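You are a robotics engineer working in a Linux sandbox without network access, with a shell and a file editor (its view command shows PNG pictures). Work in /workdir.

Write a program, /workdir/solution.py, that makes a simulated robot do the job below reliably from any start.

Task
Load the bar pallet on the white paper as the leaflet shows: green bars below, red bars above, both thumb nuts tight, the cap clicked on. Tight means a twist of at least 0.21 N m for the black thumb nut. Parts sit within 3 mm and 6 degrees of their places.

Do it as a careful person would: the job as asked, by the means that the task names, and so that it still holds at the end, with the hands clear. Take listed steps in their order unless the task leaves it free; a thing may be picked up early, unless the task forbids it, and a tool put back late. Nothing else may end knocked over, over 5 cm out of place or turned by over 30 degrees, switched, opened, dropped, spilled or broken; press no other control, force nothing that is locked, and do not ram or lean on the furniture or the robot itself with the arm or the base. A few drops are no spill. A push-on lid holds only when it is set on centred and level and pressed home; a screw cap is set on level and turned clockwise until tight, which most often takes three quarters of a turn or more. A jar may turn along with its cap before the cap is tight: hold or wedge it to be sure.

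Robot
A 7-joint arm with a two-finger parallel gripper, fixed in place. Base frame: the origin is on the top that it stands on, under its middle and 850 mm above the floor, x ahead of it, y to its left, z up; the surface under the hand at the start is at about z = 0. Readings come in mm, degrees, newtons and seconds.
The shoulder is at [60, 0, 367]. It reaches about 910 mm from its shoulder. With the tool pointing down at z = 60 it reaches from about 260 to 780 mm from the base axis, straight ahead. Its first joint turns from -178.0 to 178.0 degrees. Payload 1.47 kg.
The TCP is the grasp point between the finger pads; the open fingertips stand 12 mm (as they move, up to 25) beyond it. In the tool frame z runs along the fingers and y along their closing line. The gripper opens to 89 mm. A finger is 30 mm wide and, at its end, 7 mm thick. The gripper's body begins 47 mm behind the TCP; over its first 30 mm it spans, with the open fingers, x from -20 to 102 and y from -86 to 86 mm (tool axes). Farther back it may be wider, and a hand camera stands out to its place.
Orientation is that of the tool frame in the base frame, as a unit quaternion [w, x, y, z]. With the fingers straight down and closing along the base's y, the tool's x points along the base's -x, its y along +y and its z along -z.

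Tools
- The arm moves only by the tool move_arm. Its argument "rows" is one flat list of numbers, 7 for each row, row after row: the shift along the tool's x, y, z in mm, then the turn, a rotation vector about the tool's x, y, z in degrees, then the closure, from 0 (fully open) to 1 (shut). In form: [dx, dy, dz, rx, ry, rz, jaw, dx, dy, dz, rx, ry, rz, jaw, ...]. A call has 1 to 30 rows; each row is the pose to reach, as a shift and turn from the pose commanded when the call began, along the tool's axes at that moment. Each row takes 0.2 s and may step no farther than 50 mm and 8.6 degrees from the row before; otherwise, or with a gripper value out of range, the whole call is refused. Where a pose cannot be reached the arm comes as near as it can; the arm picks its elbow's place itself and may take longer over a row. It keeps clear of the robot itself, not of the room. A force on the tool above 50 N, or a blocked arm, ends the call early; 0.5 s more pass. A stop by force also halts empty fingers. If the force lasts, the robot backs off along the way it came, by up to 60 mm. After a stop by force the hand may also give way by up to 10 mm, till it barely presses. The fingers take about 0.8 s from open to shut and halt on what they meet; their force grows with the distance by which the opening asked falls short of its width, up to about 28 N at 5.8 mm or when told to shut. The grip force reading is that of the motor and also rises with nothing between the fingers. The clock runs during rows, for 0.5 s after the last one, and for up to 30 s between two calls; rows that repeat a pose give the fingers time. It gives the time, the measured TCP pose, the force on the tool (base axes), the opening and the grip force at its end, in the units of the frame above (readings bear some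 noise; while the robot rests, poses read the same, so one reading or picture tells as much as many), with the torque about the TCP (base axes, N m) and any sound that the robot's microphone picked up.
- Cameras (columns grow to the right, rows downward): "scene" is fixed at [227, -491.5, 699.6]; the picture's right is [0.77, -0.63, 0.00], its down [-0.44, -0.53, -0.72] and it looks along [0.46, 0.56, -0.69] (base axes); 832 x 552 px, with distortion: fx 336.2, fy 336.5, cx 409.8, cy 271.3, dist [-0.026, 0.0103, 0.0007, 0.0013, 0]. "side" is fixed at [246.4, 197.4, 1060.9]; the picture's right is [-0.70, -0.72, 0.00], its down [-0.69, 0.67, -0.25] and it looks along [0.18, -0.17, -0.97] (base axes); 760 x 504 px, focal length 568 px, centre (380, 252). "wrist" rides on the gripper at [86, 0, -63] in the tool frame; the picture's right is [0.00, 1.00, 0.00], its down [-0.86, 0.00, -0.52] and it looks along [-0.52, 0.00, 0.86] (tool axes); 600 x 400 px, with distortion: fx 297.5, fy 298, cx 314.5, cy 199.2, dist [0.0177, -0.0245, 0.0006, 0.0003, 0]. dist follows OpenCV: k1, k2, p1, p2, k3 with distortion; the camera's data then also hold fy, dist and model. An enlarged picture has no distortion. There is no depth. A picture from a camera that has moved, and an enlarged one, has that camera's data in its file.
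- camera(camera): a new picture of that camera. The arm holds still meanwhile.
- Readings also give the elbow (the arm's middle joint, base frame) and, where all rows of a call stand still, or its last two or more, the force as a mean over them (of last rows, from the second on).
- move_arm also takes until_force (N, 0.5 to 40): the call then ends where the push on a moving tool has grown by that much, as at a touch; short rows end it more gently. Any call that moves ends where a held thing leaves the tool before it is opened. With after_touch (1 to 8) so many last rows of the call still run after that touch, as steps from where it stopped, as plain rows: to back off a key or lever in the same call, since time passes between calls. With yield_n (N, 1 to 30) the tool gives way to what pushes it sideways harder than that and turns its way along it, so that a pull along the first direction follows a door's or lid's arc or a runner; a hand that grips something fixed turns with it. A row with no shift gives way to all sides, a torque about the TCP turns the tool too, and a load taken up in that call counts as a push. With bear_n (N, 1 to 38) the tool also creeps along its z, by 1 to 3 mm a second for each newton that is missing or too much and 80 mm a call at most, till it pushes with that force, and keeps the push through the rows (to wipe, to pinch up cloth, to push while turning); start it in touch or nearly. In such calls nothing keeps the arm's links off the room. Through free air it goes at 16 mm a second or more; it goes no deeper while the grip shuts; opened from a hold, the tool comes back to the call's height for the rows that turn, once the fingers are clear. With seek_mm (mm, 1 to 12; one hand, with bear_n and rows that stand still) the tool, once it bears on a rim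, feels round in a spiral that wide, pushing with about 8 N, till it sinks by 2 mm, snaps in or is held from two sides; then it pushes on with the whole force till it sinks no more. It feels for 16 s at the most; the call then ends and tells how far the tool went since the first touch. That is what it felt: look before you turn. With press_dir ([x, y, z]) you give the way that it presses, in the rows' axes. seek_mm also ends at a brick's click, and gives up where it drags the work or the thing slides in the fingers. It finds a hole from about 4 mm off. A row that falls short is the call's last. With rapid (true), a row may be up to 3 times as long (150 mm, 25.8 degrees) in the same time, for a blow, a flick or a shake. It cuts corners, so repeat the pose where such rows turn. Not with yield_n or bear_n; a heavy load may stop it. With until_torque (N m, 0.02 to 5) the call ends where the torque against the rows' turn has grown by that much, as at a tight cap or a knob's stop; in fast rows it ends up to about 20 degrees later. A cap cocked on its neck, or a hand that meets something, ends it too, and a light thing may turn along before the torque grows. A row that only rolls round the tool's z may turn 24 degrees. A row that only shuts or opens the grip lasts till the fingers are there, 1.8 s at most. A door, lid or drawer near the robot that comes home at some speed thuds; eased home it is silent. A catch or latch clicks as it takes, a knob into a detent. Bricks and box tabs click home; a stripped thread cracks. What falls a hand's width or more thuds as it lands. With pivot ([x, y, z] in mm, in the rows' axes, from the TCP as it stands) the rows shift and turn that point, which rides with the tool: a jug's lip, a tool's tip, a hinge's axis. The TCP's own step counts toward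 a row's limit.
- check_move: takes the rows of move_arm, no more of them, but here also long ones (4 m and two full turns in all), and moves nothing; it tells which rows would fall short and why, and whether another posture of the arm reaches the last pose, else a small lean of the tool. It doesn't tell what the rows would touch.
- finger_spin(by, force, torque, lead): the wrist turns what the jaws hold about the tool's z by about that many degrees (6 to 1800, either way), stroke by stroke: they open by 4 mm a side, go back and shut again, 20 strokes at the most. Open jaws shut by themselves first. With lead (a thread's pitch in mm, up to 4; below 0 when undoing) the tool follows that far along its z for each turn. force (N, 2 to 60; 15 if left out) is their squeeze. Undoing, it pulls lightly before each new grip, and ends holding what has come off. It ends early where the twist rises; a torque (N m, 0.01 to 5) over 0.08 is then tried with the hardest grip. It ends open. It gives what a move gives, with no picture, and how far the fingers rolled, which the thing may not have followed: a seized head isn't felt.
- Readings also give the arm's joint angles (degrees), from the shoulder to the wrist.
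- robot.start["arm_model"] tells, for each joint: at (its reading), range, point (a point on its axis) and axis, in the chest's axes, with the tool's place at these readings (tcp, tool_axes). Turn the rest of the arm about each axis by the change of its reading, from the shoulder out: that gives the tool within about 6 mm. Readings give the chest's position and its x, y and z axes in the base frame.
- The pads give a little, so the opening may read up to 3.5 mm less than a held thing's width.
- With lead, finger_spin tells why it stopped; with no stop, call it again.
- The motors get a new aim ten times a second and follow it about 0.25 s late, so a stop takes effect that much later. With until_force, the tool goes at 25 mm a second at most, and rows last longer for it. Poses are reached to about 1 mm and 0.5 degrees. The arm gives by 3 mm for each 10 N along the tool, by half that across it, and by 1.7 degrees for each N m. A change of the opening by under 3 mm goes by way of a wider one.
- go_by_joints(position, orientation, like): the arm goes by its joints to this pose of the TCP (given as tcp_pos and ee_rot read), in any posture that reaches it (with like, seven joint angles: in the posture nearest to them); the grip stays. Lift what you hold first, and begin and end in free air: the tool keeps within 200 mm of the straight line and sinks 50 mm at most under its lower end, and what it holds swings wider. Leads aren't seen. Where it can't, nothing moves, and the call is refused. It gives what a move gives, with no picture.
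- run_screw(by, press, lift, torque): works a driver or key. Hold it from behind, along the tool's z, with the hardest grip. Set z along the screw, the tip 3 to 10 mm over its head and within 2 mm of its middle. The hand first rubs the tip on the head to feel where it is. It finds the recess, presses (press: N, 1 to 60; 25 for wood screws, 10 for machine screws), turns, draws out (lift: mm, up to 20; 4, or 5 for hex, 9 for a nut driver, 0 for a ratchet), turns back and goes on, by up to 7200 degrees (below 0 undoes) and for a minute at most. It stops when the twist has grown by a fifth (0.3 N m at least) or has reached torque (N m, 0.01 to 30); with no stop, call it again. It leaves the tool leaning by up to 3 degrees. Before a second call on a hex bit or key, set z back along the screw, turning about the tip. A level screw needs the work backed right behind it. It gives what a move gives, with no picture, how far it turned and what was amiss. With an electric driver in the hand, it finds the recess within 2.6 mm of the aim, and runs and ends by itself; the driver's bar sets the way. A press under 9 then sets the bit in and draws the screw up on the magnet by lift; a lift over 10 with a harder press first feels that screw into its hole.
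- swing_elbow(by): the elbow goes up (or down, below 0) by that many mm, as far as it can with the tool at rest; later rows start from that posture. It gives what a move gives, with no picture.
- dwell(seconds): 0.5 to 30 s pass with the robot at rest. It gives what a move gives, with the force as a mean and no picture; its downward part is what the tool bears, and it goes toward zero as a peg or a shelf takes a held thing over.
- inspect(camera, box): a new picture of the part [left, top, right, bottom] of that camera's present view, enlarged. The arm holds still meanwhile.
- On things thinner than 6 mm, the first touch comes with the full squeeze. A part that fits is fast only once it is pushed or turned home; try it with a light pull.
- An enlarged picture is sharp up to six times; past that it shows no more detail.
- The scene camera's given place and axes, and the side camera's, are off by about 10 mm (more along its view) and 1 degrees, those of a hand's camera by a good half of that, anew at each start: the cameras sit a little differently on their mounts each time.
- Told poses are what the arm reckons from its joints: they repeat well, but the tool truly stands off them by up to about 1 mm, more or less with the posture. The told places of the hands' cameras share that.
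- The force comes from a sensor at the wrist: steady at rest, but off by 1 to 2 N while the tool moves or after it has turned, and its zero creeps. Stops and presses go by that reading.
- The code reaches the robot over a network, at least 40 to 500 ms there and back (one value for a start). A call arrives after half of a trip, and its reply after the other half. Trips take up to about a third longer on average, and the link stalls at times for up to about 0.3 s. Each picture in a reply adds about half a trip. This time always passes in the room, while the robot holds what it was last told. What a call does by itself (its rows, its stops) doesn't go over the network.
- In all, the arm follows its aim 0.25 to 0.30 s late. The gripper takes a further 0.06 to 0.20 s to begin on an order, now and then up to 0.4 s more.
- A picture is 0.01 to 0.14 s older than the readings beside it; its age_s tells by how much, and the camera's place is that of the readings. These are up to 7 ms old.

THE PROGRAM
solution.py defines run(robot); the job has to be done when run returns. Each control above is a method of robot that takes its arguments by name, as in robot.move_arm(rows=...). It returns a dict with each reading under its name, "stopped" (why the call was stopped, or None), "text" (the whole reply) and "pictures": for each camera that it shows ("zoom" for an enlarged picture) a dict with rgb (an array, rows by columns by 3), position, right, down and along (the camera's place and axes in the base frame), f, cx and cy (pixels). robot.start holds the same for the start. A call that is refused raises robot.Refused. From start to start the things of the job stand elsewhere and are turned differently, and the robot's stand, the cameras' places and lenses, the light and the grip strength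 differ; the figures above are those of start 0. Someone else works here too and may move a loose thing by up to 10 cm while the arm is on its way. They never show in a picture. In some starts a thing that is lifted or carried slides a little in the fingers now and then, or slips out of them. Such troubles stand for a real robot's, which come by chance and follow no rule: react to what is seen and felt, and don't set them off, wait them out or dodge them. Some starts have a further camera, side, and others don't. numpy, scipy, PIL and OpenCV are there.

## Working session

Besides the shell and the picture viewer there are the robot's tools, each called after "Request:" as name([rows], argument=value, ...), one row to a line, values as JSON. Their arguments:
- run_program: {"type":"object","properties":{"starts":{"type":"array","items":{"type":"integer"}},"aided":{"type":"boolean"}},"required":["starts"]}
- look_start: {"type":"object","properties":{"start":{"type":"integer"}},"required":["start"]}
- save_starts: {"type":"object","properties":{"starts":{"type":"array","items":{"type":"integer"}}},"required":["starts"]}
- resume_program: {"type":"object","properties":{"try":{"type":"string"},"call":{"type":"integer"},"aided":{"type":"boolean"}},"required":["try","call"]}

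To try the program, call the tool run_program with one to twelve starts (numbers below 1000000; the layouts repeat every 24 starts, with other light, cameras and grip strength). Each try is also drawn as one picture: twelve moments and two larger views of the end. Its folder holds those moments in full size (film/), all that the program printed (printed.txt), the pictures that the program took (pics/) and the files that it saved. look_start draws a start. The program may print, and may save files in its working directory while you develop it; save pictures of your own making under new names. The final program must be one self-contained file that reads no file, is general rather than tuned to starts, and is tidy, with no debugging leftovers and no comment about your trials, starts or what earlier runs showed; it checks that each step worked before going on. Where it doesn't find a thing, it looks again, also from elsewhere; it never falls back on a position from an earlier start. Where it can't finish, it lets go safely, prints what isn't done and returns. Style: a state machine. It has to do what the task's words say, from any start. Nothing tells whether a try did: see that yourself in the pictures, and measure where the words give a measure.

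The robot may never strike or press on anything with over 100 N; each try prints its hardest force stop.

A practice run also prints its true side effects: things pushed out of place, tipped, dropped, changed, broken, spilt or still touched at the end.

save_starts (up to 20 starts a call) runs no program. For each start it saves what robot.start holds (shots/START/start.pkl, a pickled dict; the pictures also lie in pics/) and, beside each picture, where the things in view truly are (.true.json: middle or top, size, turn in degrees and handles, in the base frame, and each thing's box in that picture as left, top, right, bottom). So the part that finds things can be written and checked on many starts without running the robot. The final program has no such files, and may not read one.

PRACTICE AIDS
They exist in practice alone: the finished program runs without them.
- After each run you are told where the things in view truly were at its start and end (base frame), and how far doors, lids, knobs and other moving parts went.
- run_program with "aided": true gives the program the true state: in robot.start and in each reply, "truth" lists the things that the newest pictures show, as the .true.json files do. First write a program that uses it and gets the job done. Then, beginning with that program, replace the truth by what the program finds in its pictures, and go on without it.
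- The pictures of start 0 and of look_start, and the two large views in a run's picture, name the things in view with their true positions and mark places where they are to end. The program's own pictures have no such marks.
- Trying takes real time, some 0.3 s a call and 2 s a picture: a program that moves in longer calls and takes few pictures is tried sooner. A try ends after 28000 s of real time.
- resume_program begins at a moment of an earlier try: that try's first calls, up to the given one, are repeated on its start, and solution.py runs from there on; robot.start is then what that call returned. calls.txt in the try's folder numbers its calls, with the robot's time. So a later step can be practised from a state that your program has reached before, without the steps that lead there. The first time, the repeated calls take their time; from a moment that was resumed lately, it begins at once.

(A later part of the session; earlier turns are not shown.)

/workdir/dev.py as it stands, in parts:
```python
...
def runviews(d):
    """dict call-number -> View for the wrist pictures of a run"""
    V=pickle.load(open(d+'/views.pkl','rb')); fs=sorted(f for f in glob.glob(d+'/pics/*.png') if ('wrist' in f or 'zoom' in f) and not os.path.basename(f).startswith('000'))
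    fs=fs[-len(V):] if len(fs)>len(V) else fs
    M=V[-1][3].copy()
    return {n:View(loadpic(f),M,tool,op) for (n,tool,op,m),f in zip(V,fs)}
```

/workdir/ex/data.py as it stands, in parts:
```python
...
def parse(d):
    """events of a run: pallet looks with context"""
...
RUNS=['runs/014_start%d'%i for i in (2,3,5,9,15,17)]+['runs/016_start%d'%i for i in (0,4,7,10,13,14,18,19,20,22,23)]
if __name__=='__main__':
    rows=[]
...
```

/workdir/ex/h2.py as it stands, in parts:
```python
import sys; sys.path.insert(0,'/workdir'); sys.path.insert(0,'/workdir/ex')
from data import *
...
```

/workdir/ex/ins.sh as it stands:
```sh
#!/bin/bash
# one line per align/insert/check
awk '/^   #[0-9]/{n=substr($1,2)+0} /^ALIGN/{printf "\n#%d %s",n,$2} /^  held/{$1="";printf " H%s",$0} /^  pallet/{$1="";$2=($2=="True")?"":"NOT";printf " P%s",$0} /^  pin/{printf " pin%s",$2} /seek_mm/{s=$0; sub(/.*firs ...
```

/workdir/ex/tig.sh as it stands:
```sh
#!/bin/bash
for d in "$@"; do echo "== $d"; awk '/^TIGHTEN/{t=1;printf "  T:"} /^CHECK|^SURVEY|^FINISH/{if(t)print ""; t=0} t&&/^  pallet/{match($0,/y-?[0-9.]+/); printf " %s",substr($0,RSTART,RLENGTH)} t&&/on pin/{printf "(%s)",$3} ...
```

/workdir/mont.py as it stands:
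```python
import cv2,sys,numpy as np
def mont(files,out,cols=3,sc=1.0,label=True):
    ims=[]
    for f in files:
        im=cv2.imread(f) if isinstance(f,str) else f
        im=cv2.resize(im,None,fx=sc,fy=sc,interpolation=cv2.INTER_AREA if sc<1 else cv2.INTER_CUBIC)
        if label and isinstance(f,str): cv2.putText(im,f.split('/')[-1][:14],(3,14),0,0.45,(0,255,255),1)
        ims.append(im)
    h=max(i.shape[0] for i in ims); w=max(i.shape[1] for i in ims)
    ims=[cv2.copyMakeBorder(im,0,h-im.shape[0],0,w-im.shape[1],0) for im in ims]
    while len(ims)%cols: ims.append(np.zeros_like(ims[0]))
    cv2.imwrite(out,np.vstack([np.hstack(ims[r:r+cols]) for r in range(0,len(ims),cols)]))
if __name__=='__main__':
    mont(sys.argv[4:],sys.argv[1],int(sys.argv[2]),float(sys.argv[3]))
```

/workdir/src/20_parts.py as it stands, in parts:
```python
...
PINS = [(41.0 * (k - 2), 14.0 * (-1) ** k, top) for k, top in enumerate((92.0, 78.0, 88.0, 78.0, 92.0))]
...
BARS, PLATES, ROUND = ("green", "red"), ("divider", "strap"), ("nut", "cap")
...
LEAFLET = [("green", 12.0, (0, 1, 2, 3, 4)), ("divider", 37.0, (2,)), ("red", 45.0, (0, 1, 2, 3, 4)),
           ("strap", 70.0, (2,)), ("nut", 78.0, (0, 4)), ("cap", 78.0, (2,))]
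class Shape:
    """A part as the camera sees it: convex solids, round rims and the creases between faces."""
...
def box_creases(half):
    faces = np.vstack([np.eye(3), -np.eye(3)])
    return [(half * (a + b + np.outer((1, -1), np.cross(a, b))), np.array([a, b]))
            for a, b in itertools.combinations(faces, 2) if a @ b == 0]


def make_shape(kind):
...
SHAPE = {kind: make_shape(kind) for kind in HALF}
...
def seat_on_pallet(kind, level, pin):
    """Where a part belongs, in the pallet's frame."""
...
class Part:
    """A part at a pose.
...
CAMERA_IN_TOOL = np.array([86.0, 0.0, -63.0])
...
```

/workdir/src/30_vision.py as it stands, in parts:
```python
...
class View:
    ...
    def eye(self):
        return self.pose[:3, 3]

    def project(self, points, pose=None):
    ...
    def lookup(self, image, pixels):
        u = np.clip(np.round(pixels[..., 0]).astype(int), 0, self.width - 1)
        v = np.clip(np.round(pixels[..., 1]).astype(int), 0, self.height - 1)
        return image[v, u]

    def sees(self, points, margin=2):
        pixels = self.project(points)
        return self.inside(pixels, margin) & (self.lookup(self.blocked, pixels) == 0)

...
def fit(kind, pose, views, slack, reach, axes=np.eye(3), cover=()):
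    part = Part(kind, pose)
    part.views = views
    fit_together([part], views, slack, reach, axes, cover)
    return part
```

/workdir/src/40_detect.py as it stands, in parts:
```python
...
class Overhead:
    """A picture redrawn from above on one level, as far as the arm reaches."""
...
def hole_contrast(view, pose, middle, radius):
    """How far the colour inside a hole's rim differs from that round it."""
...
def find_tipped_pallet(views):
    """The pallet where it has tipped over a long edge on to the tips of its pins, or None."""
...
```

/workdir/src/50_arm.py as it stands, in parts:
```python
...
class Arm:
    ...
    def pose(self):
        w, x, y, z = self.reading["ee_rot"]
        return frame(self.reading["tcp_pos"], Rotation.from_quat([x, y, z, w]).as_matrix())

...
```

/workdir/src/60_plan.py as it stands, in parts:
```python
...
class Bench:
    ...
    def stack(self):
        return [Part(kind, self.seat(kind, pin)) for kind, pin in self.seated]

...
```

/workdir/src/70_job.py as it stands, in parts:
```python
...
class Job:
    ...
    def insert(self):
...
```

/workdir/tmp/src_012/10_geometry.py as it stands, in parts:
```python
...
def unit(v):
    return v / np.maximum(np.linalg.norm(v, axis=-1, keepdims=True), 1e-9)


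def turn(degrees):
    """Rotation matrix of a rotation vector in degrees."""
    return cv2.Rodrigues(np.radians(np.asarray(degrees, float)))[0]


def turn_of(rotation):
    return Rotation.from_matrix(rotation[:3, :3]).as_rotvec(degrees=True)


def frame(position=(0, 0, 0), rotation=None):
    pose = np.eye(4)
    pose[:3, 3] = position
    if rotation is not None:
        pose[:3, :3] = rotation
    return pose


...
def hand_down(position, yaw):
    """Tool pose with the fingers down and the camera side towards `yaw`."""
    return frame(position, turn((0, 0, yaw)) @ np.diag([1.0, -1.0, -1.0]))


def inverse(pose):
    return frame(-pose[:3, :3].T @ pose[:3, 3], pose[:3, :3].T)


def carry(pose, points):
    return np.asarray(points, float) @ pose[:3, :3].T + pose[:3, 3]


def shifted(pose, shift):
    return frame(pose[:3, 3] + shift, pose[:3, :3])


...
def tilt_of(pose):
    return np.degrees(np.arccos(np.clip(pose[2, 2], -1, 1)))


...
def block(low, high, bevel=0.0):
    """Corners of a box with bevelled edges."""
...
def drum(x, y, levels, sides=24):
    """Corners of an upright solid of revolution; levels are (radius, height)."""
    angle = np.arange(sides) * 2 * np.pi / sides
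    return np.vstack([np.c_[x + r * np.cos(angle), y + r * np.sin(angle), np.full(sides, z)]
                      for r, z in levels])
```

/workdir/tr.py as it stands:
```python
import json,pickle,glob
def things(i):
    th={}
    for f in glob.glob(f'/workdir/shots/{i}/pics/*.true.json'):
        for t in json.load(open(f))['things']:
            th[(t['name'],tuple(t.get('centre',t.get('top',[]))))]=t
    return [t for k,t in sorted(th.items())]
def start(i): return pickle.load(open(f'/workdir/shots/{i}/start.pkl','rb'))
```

View /workdir/tmp/a.png

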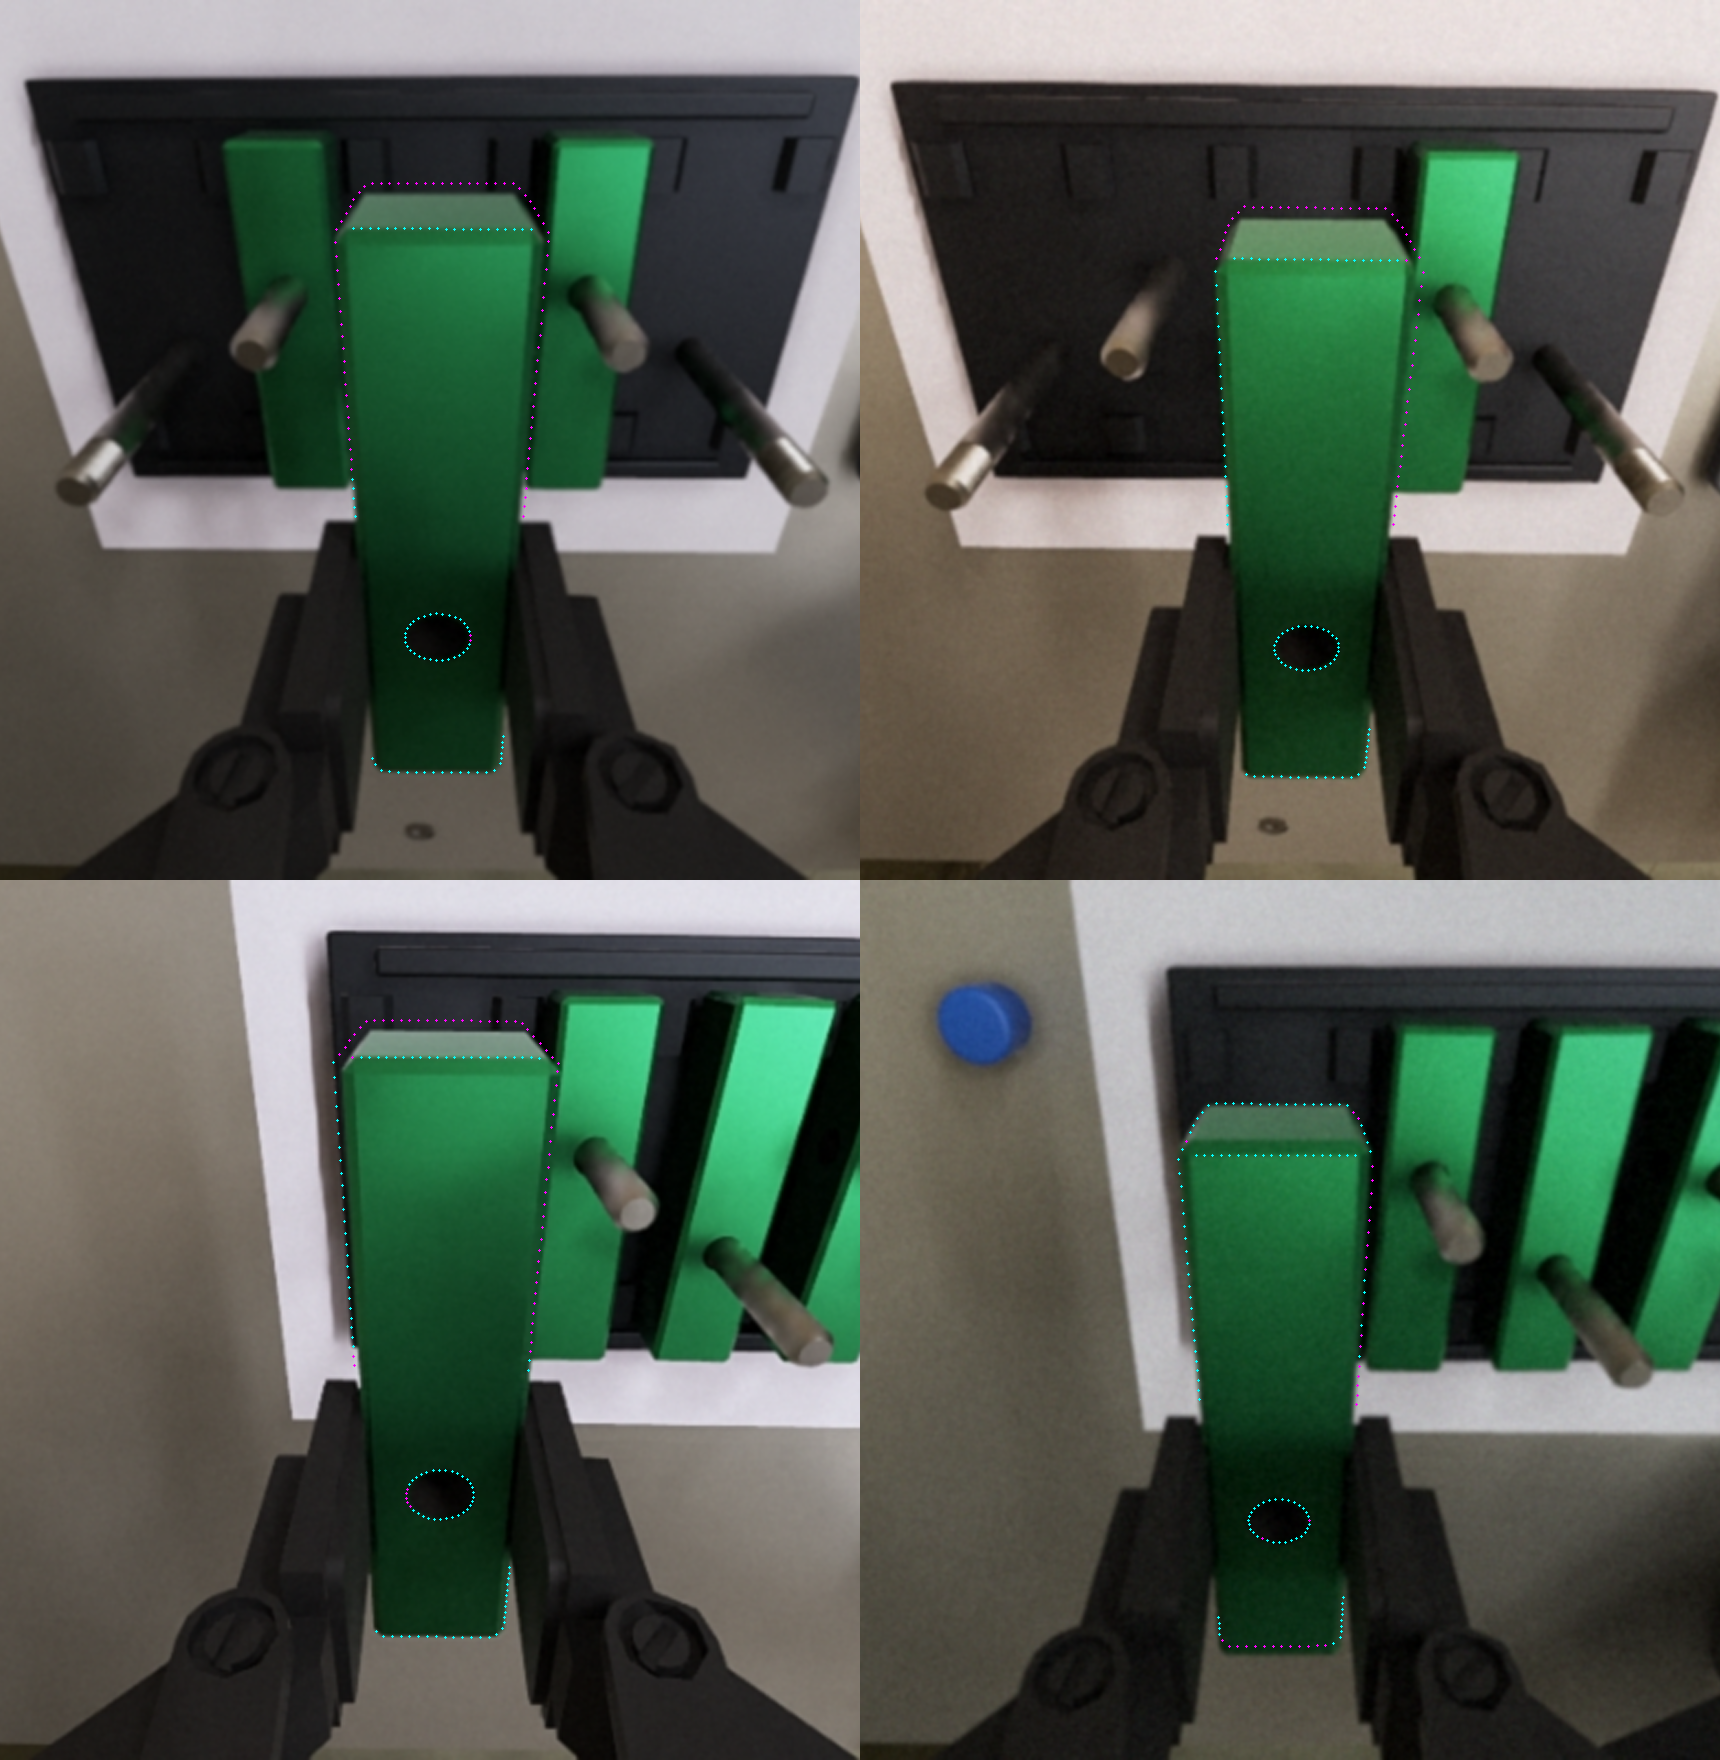

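```bash
cd /workdir && cat > ex/h3.py <<'E'
import sys; sys.path.insert(0,'/workdir'); sys.path.insert(0,'/workdir/ex')
from data import *
import dev
items=[]
for d in RUNS:
    V=runviews(d); ev=parse(d)
    for a,b in zip(ev,ev[1:]):
        if a['state']=='ALIGN' and a['pin'] is not None and b['epoch']==a['epoch']+1 and a['kind'] in BARS and b['state']=='CHECK':
            h=a['held']; v=V[a['n']]; dz=b['last'][2]-a['goal'][2]
            Hs=[frame(h[:3],turn(h[3:6]))@hand_down((0,0,0),s) for s in (0,180)]
            H=max(Hs,key=lambda H:hole_contrast(v,v.tool@H,(14,0,12.5),5.4))
            if abs(dz)<5: items.append((a['kind'],v,H,dz,b['seek'],RUNS.index(d)))
print(len(items))
def double(half,b):
    faces=np.vstack([np.eye(3),-np.eye(3)]); out=[]
    for a,c in itertools.permutations(faces,2):
        if a@c==0: out.append((half*(a+c)-b*c+np.outer((1,-1),np.cross(a,c)*(half-b)),np.array([a,unit(a+c)])))
    return out
def shape(kind,b,cr,name=None,L=52.5):
    half=np.array([L,12.5,12.5]); S=make_shape(kind)
    return Shape([(block(-half,half,b),name or kind)],S.rims,{0:[],1:box_creases(half-1.3),2:double(half,b)}[cr])
def test(label,mk,slack=(4,.8,3,.3,.3,.4),reach=5):
    for k in BARS: dev.SHAPE[k]=mk(k)
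    R=[]
    for kind,v,H,dz,seek,run in items:
        los=unit(H[:3,3]-CAMERA_IN_TOOL); H0=shifted(H,los*dz/los[2])
        p=fit(kind,v.tool@shifted(H0,(1.,0,0.7)),[v],slack,reach,v.tool[:3,:3]); G=inverse(v.tool)@p.pose
        R.append((G[2,3]-H0[2,3],G[0,3]-H0[0,3],p.share,seek,run))
    R=np.array(R); e=R[:,0]-np.array([np.median(R[R[:,4]==r,0]) for r in R[:,4]])
    print(label,'z err mean %.2f sd %.2f in-run sd %.2f >1.2: %d'%(R[:,0].mean(),R[:,0].std(),e.std(),(abs(e)>1.2).sum()),'share %.2f min %.2f'%(R[:,2].mean(),R[:,2].min()),flush=True)
if __name__=='__main__':
    test('now',make_shape)
    for b in (1.2,1.6,2.0):
        for cr in (0,2):
            for name in (None,'any'): test(f'b{b} cr{cr} {name}',lambda k:shape(k,b,cr,name))
E
python3 ex/h3.py
```

```text
167
now z err mean -0.44 sd 0.83 in-run sd 0.68 >1.2: 13 share 0.80 min 0.48
b1.2 cr0 None z err mean 0.51 sd 0.92 in-run sd 0.77 >1.2: 17 share 0.90 min 0.48
b1.2 cr0 any z err mean 0.39 sd 0.75 in-run sd 0.57 >1.2: 9 share 0.96 min 0.59
b1.2 cr2 None z err mean 0.32 sd 0.89 in-run sd 0.73 >1.2: 16 share 0.71 min 0.49
b1.2 cr2 any z err mean 0.26 sd 1.10 in-run sd 0.95 >1.2: 16 share 0.73 min 0.44
b1.6 cr0 None z err mean 0.17 sd 0.89 in-run sd 0.74 >1.2: 15 share 0.91 min 0.46
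b1.6 cr0 any z err mean 0.07 sd 0.75 in-run sd 0.58 >1.2: 9 share 0.96 min 0.60
b1.6 cr2 None z err mean -0.13 sd 0.84 in-run sd 0.71 >1.2: 17 share 0.84 min 0.43
b1.6 cr2 any z err mean -0.21 sd 1.19 in-run sd 1.08 >1.2: 16 share 0.86 min 0.41
b2.0 cr0 None z err mean -0.17 sd 0.89 in-run sd 0.74 >1.2: 15 share 0.91 min 0.43
b2.0 cr0 any z err mean -0.26 sd 0.77 in-run sd 0.60 >1.2: 9 share 0.96 min 0.60
b2.0 cr2 None z err mean -0.64 sd 0.82 in-run sd 0.74 >1.2: 20 share 0.71 min 0.40
b2.0 cr2 any z err mean -0.66 sd 0.95 in-run sd 0.87 >1.2: 17 share 0.73 min 0.39
```

```bash
cd /workdir && cat > ex/h4.py <<'E'
from h3 import *
def run(stages,label,show=False):
    R=[]
    for kind,v,H,dz,seek,r in items:
        los=unit(H[:3,3]-CAMERA_IN_TOOL); H0=shifted(H,los*dz/los[2]); pose=v.tool@shifted(H0,(1.,0,0.7))
        for mk,slack,reach in stages:
            dev.SHAPE[kind]=mk(kind); p=fit(kind,pose,[v],slack,reach,v.tool[:3,:3]); pose=p.pose
        G=inverse(v.tool)@pose; R.append((G[2,3]-H0[2,3],G[0,3],G[2,3],p.share,seek,r,dz,H[2,3],kind=='red',turn_of(G@hand_down((0,0,0),0 if G[0,0]>0 else 180))[1]))
    R=np.array(R); e=R[:,0]-np.array([np.median(R[R[:,5]==r,0]) for r in R[:,5]])
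    print(label,'z err mean %.2f sd %.2f in-run sd %.2f mad %.2f >1.2: %d'%(R[:,0].mean(),R[:,0].std(),e.std(),np.median(abs(e)),(abs(e)>1.2).sum()),'share %.2f min %.2f'%(R[:,3].mean(),R[:,3].min()),flush=True)
    if show: print(R[abs(e)>1.0])
S=(4,.8,3,.3,.3,.4)
A=lambda k:shape(k,1.6,0,'any'); B=lambda k:shape(k,1.6,2,'any')
run([(A,S,5)],'A',True); run([(A,S,5),(B,S,1.0)],'A,B1'); run([(A,S,5),(B,S,0.6)],'A,B.6',True)
E
cd ex; cd ..; PYTHONPATH=ex python3 ex/h4.py
```

```text
Traceback (most recent call last):
  File "/workdir/ex/h4.py", line 1, in <module>
    from h3 import *
  File "/workdir/ex/h3.py", line 2, in <module>
    from data import *
  File "/workdir/ex/data.py", line 2, in <module>
    from dev import *
  File "/workdir/dev.py", line 2, in <module>
    import numpy as np, cv2
ModuleNotFoundError: No module named 'cv2'
```

```bash
cd /workdir && python3 ex/h4.py
```

```text
167
A z err mean 0.07 sd 0.75 in-run sd 0.58 mad 0.17 >1.2: 9 share 0.96 min 0.60
[[ -0.96 -14.31  27.64   0.92   0.     1.     1.5   27.1    0.     3.17]
 [  2.68  12.37  27.48   0.88   1.     1.    -2.5   27.3    1.    -2.69]
 [ -2.32  14.    20.28   0.6    0.     4.     3.    19.6    1.     5.05]
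 [  1.02  15.84  27.02   0.87   0.    11.    -0.7   26.7    0.    -0.26]
 [ -1.46  14.74  22.14   0.74   0.    11.     0.9   22.7    1.     7.87]
 [ -1.8  -14.14  27.     0.93   0.    12.     2.2   26.6    0.     2.17]
 [  1.06  13.78  25.86   0.67   1.    12.    -0.7   25.5    0.     0.01]
 [ -2.35  14.01  22.45   0.62   0.    12.     3.1   21.7    1.     5.15]
 [ -2.88  -4.52  28.32   0.98   0.    14.     3.2   28.     1.    16.12]
 [ -2.47 -14.23  24.33   0.94   0.    16.     2.9   23.9    1.     0.12]]
A,B1 z err mean 0.07 sd 0.79 in-run sd 0.62 mad 0.17 >1.2: 11 share 0.89 min 0.53
A,B.6 z err mean 0.06 sd 0.78 in-run sd 0.61 mad 0.18 >1.2: 10 share 0.89 min 0.53
[[ -1.05 -14.29  27.55   0.75   0.     1.     1.5   27.1    0.     3.13]
 [  2.65  12.36  27.45   0.7    1.     1.    -2.5   27.3    1.    -2.63]
 [ -2.54  14.05  20.06   0.53   0.     4.     3.    19.6    1.     5.09]
 [  1.07  15.82  27.07   0.68   0.    11.    -0.7   26.7    0.    -0.35]
 [  1.23  11.05  29.73   0.7    1.    11.    -0.4   28.9    0.    -0.36]
 [ -1.65  14.81  21.95   0.6    0.    11.     0.9   22.7    1.     7.94]
 [ -1.87 -14.11  26.93   0.73   0.    12.     2.2   26.6    0.     2.14]
 [  1.02  13.8   25.82   0.82   1.    12.    -0.7   25.5    0.    -0.04]
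 [ -2.75  14.07  22.05   0.54   0.    12.     3.1   21.7    1.     5.2 ]
 [ -2.91  -4.49  28.29   0.9    0.    14.     3.2   28.     1.    16.11]
 [ -2.52 -14.2   24.28   0.89   0.    16.     2.9   23.9    1.     0.18]]
```

```bash
cd /workdir && cat > ex/h5.py <<'E'
import sys; sys.path.insert(0,'/workdir'); sys.path.insert(0,'/workdir/ex')
from data import *
import dev
groups=[]
for d in RUNS[::2]+RUNS[7:8]:
    V=runviews(d); G={}
    for e in parse(d):
        if e['state'] not in('ALIGN','CHECK') or e['kind'] in ROUND or e['share']<.56: continue
        v=V[e['n']]; st=[e['pose']@seat_on_pallet(k,dict((a,b) for a,b,c in LEAFLET)[k],p) for k,p in e['seated']]
        cover=[Part(k,T).corners for (k,p),T in zip(e['seated'],st)]
        if e['state']=='ALIGN': h=e['held']; cover.append(Part(e['kind'],v.tool@frame(h[:3],turn(h[3:6]))).corners)
        else: cover.append(Part(e['kind'],e['pose']@seat_on_pallet(e['kind'],dict((a,b) for a,b,c in LEAFLET)[e['kind']],e['pin'])).corners)
        G.setdefault(e['epoch'],[]).append((v,e['pose'],cover,e))
    groups+=[g[:2] for g in G.values() if len(g)>1]
print(len(groups))
def pal(L=113,W=65,b=1.5,top=12,pins=22,plate=True,cue='dark',low=0):
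    P=[(drum(x,y,[(5,t-pins),(5,t-2.5),(3.6,t)],16),'any') for x,y,t in PINS] if pins else []
    return Shape([(block((-L,-W,low),(L,W,top),b),cue)]*plate+P)
def test(label,shape,slack=(6,6,.1,.05,.05,3),reach=3):
    dev.SHAPE['pallet']=shape; E=[];S=[]
    for g in groups:
        ps=[fit('pallet',pose,[v],slack,reach,cover=cover) for v,pose,cover,e in g]
        d=carry(ps[0].pose,PINS)-carry(ps[1].pose,PINS); E.append(np.linalg.norm(d[[0,4],:2],axis=1).max()); S+=[p.share for p in ps]
    E=np.array(E); print(label,'median %.2f mean %.2f p90 %.2f'%(np.median(E),E.mean(),np.percentile(E,90)),'share %.3f'%np.mean(S),flush=True)
if __name__=='__main__':
    test('now',pal()); test('b0',pal(b=0)); test('b.7',pal(b=.7)); test('nopins',pal(pins=0)); test('pins only',pal(plate=False),(1,1,.1,.05,.05,.5),1.5)
    for L in (112,114): test(f'L{L}',pal(L=L,b=.7))
    for W in (64,66): test(f'W{W}',pal(W=W,b=.7))
    test('zfree',pal(b=.7),(6,6,2,.05,.05,3))
E
time python3 ex/h5.py
```

```text
111
now median 0.46 mean 0.64 p90 1.14 share 0.857
b0 median 0.85 mean 0.93 p90 1.63 share 0.760
b.7 median 0.61 mean 0.72 p90 1.23 share 0.843
nopins median 0.43 mean 0.58 p90 1.21 share 0.891
pins only median 0.67 mean 0.83 p90 1.38 share 0.713
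L112 median 0.67 mean 0.83 p90 1.39 share 0.802
L114 median 1.27 mean 1.39 p90 2.26 share 0.744
W64 median 0.98 mean 1.09 p90 1.90 share 0.779
W66 median 1.03 mean 1.17 p90 2.10 share 0.700
zfree median 0.53 mean 0.68 p90 1.17 share 0.851
real	0m41.314s
user	0m40.630s
sys	0m0.778s
```

```bash
cd /workdir
cat ex/t3.py | head -20; cat > ex/t5.py <<'E'
import sys; sys.path.insert(0,'/workdir')
from dev import *
ims=[]
for i in (6,8,12,16,21):
    V=[v for v in runviews(f'runs/014_start{i}').values() if v.focal[0]<400][:6]
    x,y=np.meshgrid(np.arange(0,800,2.),np.arange(560,-340,-2.)); G=np.stack([x,y,0*x],-1)
    best=np.full(x.shape,1e9); out=np.zeros(x.shape+(3,),np.uint8)
    for v in V:
        px=v.project(G); ok=v.sees(G)&((G-v.eye)@v.pose[:3,2]>30); c=np.linalg.norm(G-v.eye,axis=2)/v.eye[2]; ok&=c<best
        best[ok]=c[ok]; out[ok]=np.clip(v.lookup(v.rgb,px),0,255)[ok][:,::-1]
    P=find_tipped_pallet(V); q=lambda p:(int(p[0]/2),int((560-p[1])/2))
    for a,b in (((-113,65,0),(113,65,0)),((-113,-65,12),(113,-65,12))): cv2.line(out,q(carry(P.pose,a)),q(carry(P.pose,b)),(0,255,255) if a[1]>0 else (255,255,0),1)
    cv2.rectangle(out,q((-135,212)),q((141,-132)),(0,0,255),1); cv2.circle(out,q((60,0)),110,(255,0,255),1); cv2.putText(out,str(i),(5,20),0,.7,(0,255,255),2)
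    print(i,carry(P.pose,[(-113,65,12),(113,65,12),(0,-65,6)]).round().tolist(),round(tilt_of(P.pose)))
    ims.append(out)
mont(ims,'tmp/a.png',3,1.25)
E
python3 ex/t5.py
```

```text
import sys; sys.path.insert(0,'/workdir')
from dev import *
ims=[]
for s in (6,8,12,16,21):
    V=runviews(f'runs/014_start{s}'); sv=[v for k,v in V.items() if v.focal[0]<320]
    for r in range(0,24,12):
        t=time.time(); p=find_tipped_pallet(sv[r:r+6])
        if p is None: print(s,r,None); continue
        o=fit('pallet',half_turn(p.pose),sv[r:r+6],(8,8,4,3,3,6),3)
        print(s,r,carry(p.pose,(0,0,46)).round(1),'yaw %.1f tilt %.1f'%(yaw_of(p.pose),tilt_of(p.pose)),'y down' if p.pose[2,1]<0 else 'y up','xz %.3f'%p.pose[2,0],'low %.1f'%p.corners[:,2].min(),[round(carry(p.pose,q)[2]) for q in PINS],round(p.share,2),round(p.agreed,2),round(p.score),round(o.score),'%.1fs'%(time.time()-t),truth(s,'pallet') if s in(6,8,21) else '')
        if r==0 and s in (6,12,16): ims+=[draw(sv[k],[p],1)[:, :] for k in (1,5)]
mont(ims,'tmp/a.png',3)
6 [[455.0, 64.0, 5.0], [303.0, 231.0, 18.0], [336.0, 100.0, 124.0]] 122Traceback (most recent call last):
  File "/workdir/ex/t5.py", line 12, in <module>
    for a,b in (((-113,65,0),(113,65,0)),((-113,-65,12),(113,-65,12))): cv2.line(out,q(carry(P.pose,a)),q(carry(P.pose,b)),(0,255,255) if a[1]>0 else (255,255,0),1)
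                                                                                             ^^^^^^
AttributeError: 'NoneType' object has no attribute 'pose'
```

View /workdir/tmp/a.png

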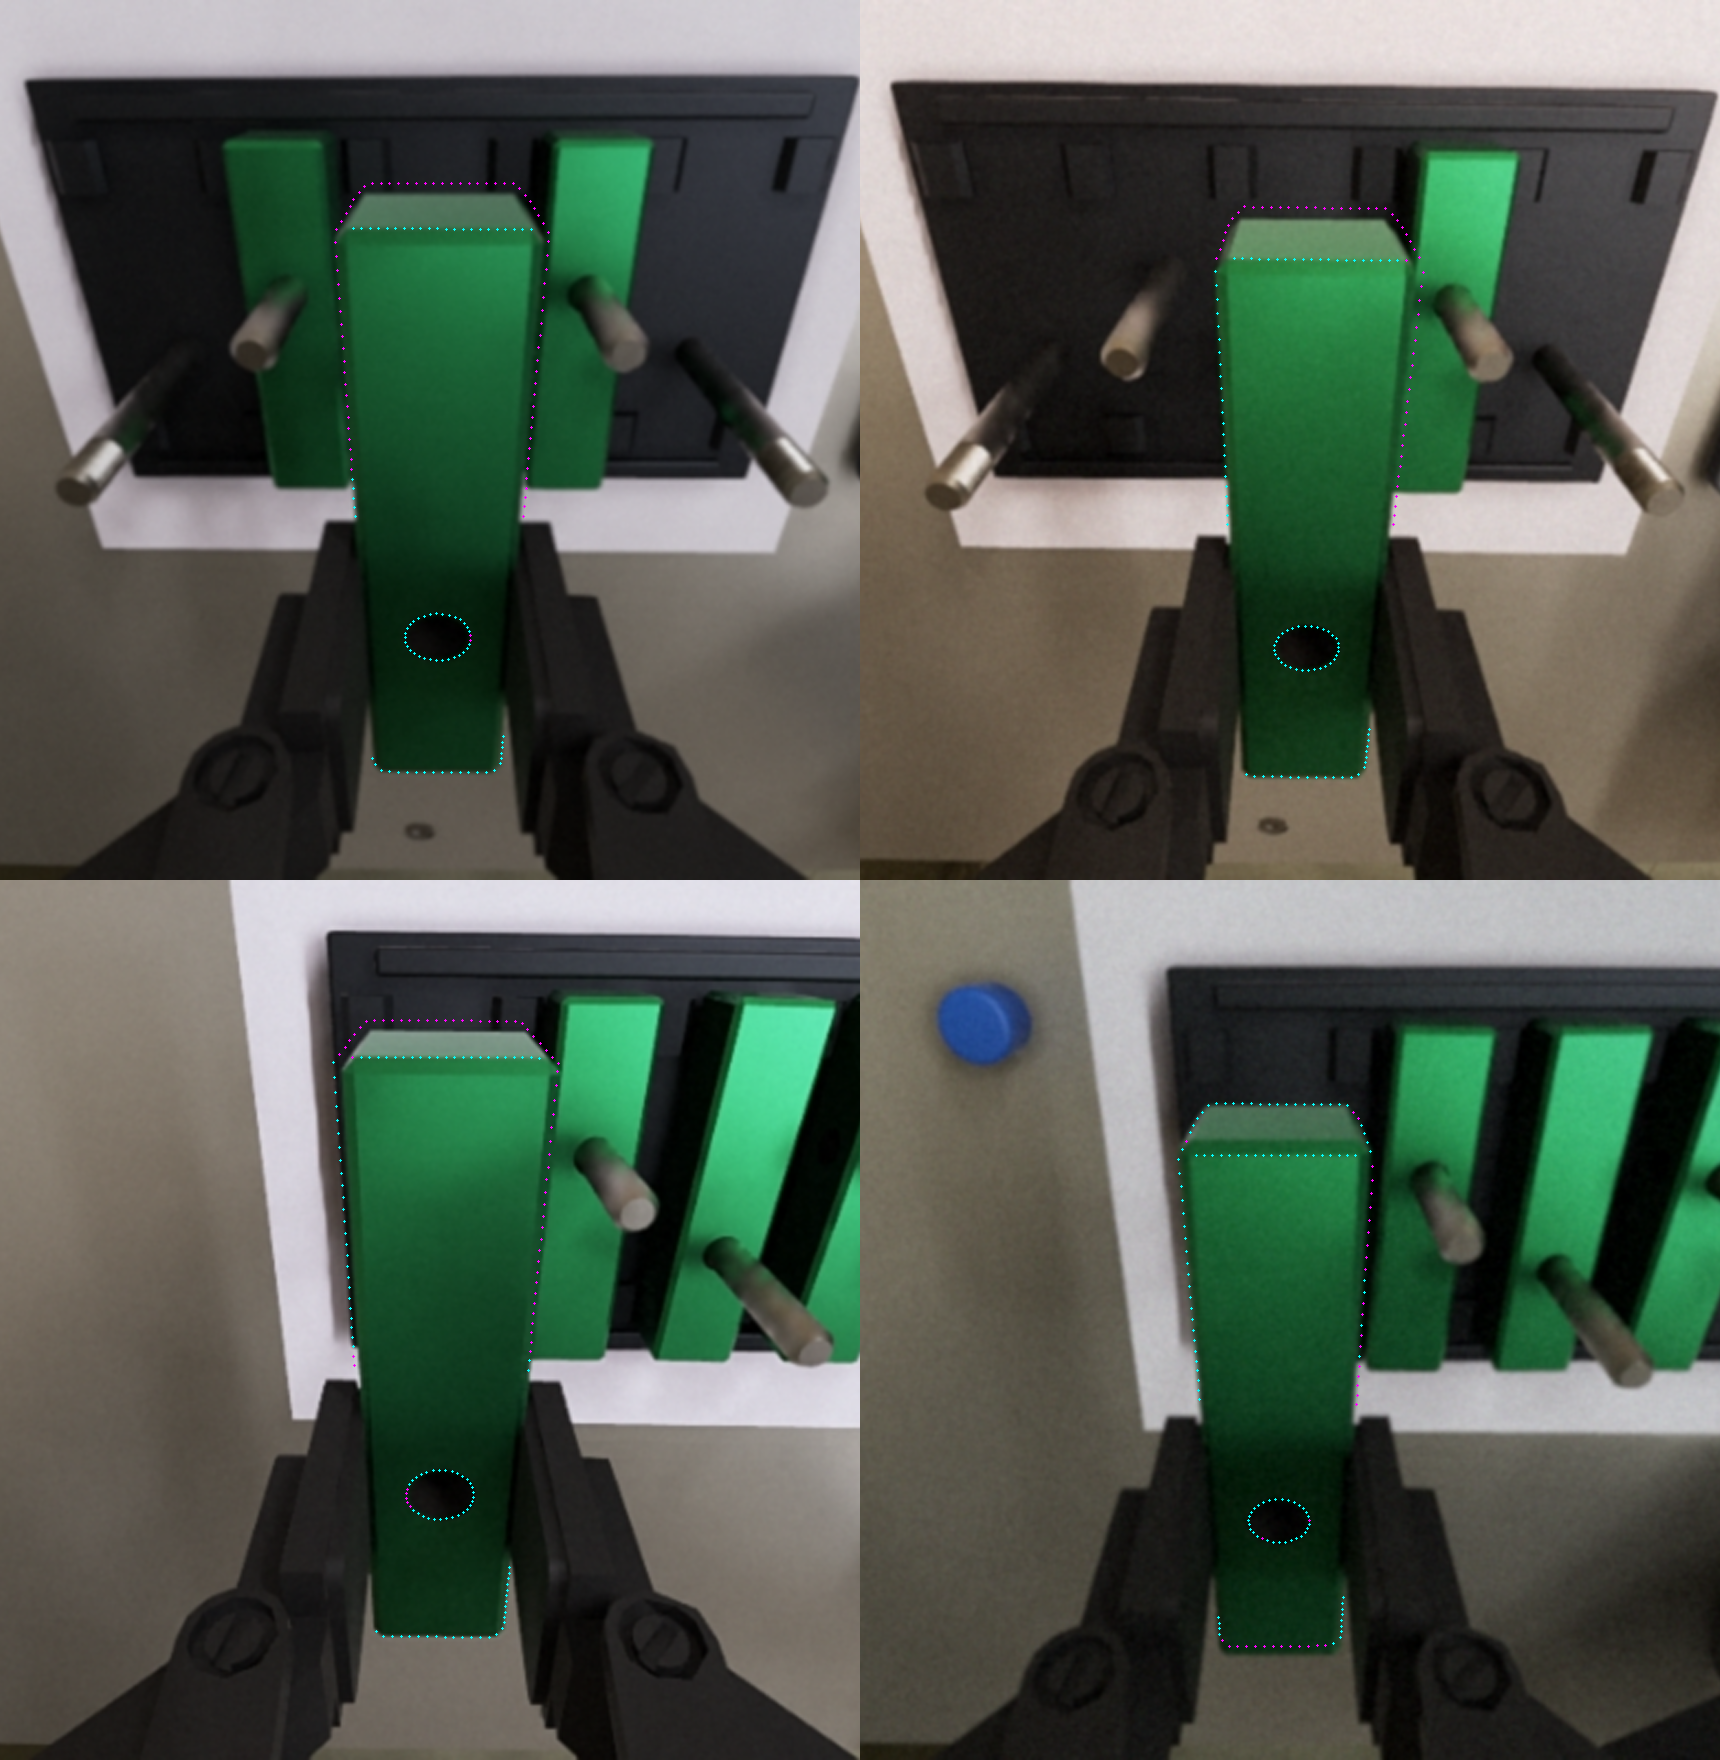

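```bash
cd /workdir && sed -i 's/if v.focal\[0\]<400\]\[:6\]/if v.focal[0]<320]; A=V; V=V[:6]/; s/P=find_tipped_pallet(V); q=/Ps=[find_tipped_pallet(A[k:k+6]) for k in (0,6,12,18)]; print([p and (round(p.share,2),round(p.agreed,2)) for p in Ps]); P=[p for p in Ps if p][0]; q=/' ex/t5.py && python3 ex/t5.py && cp tmp/a.png tmp/tip.png
```

```text
[(np.float64(0.73), np.float64(0.61)), (np.float64(0.73), np.float64(0.56)), (np.float64(0.69), np.float64(0.53)), (np.float64(0.78), np.float64(0.55))]
6 [[455.0, 64.0, 5.0], [303.0, 231.0, 18.0], [336.0, 100.0, 124.0]] 122
[None, None, (np.float64(0.75), np.float64(0.53)), None]
8 [[442.0, 57.0, 31.0], [315.0, 241.0, -3.0], [313.0, 125.0, 124.0]] 123
[(np.float64(0.76), np.float64(0.66)), (np.float64(0.82), np.float64(0.59)), (np.float64(0.77), np.float64(0.55)), (np.float64(0.9), np.float64(0.57))]
12 [[441.0, 84.0, 30.0], [254.0, 206.0, -2.0], [298.0, 98.0, 125.0]] 123
[(np.float64(0.73), np.float64(0.64)), (np.float64(0.73), np.float64(0.68)), (np.float64(0.75), np.float64(0.53)), (np.float64(0.85), np.float64(0.61))]
16 [[448.0, 31.0, 39.0], [332.0, 220.0, -2.0], [322.0, 107.0, 128.0]] 123
[(np.float64(0.73), np.float64(0.62)), (np.float64(0.83), np.float64(0.61)), (np.float64(0.84), np.float64(0.71)), None]
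21 [[449.0, 71.0, 33.0], [270.0, 204.0, -1.0], [306.0, 94.0, 127.0]] 123
```

View /workdir/tmp/tip.png

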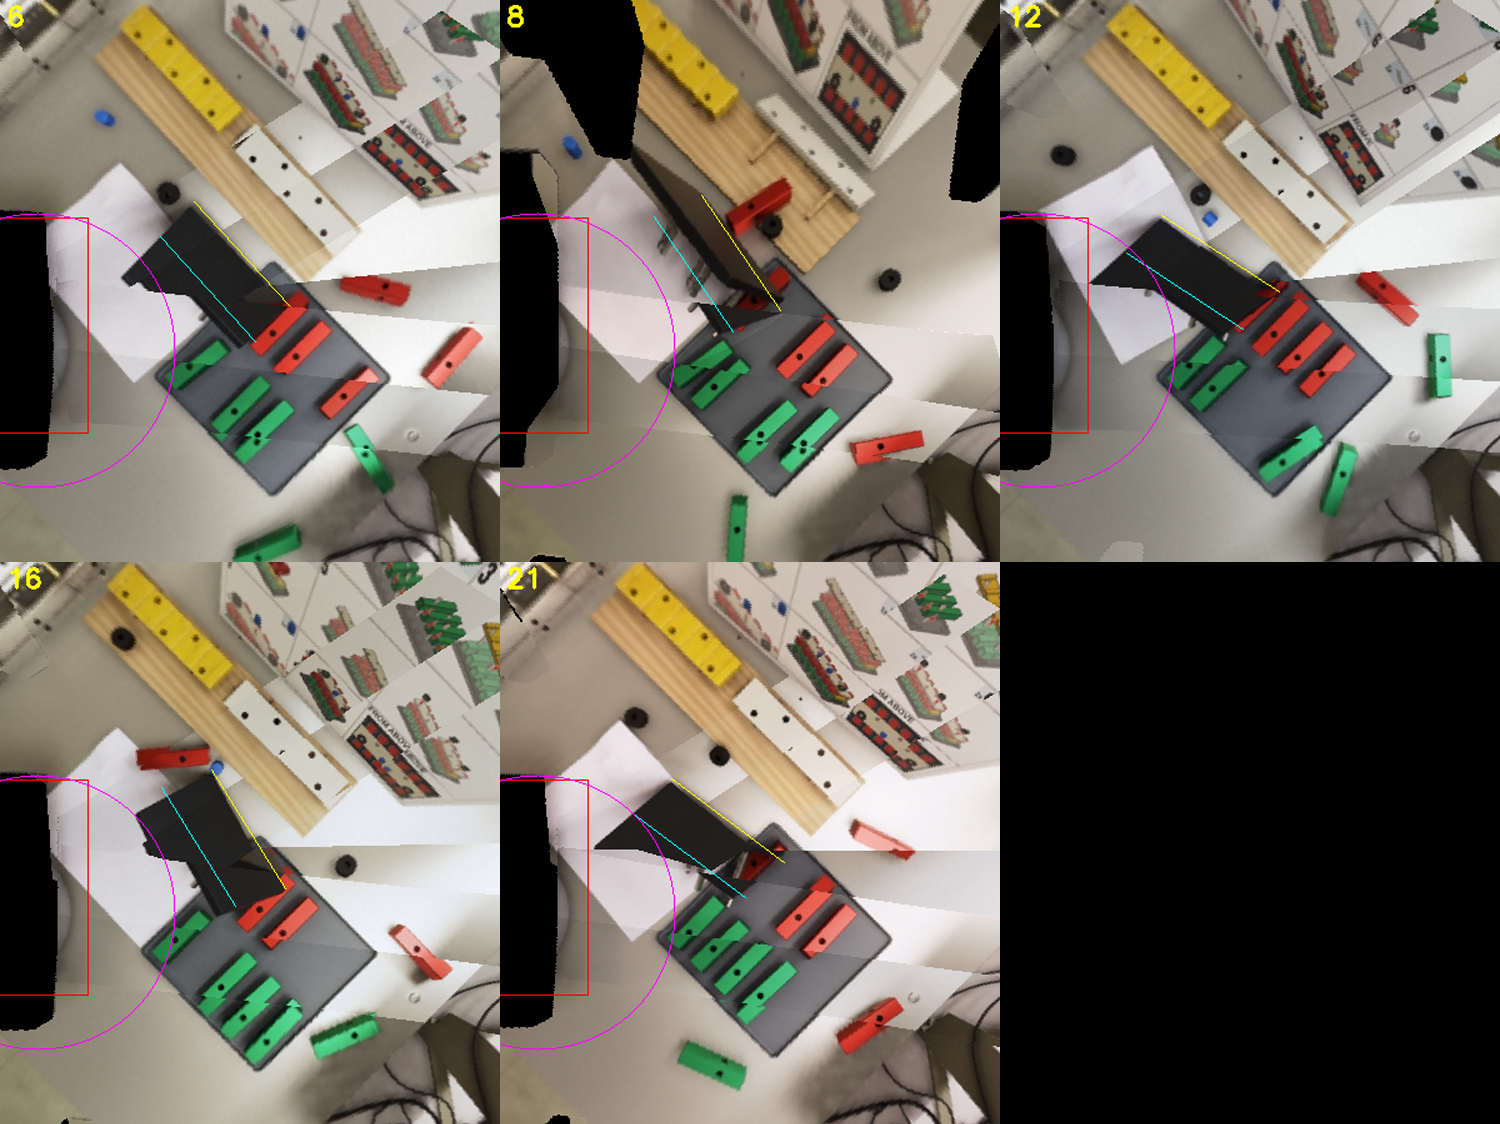

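```bash
cd /workdir
python3 - <<'E'
import sys; sys.path.insert(0,'/workdir')
from tr import things
for t in things(6):
    if not any(k in t['name'] for k in('anodised','nut','cap')): print(t['name'],t['centre'],t['size'],t['yaw'],t['tilt'],t['foot_top_z'])
E
cat > ex/t6.py <<'E'
import sys; sys.path.insert(0,'/workdir')
from dev import *
def things_map(chart):
    light=cv2.GaussianBlur(np.log(chart.rgb+16),(0,0),1.0); grey=light.mean(2); k=np.ones((3,3))
    hue=cv2.morphologyEx(light-grey[...,None],cv2.MORPH_GRADIENT,k).max(2)>0.06
    step=cv2.morphologyEx(grey,cv2.MORPH_GRADIENT,k)>0.6
    line=cv2.morphologyEx(grey,cv2.MORPH_BLACKHAT,np.ones((5,5)))>0.05
    return hue,step,line
ims=[]
for r,i,ks in (('014',6,(1,5)),('014',8,(2,5)),('014',16,(0,5)),('014',21,(2,5)),('016',14,(2,5)),('016',11,(1,2))):
    V=[v for v in runviews(f'runs/{r}_start{i}').values() if v.focal[0]<320]
    for k in ks:
        c=Overhead(V[k],0.0); h,s,l=things_map(c); im=np.clip(c.rgb[...,::-1],0,255).astype(np.uint8); im[~c.known]=0
        im[h]=(0,255,0); im[l]=(255,0,0); im[s]=(0,0,255); im[~c.known]=0
        M=np.float32([[1,0,(c.low[0]-80)/2],[0,-1,(420-c.low[1])/2]]); ims.append(cv2.warpAffine(im,M,(270,320)))
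mont(ims,'tmp/a.png',6,1.0)
E
python3 ex/t6.py
```

```text
bar pallet [335.0, 104.0, 49.0] [226.0, 130.0, 92.0] -48.0 123 [-37.0, 135.0]
white strap [472.0, 259.0, 20.0] [220.0, 50.0, 8.0] -47.0 0 [16.0, 24.0]
yellow divider [301.0, 441.0, 22.0] [220.0, 50.0, 11.0] -47.0 0 [16.0, 27.0]
```

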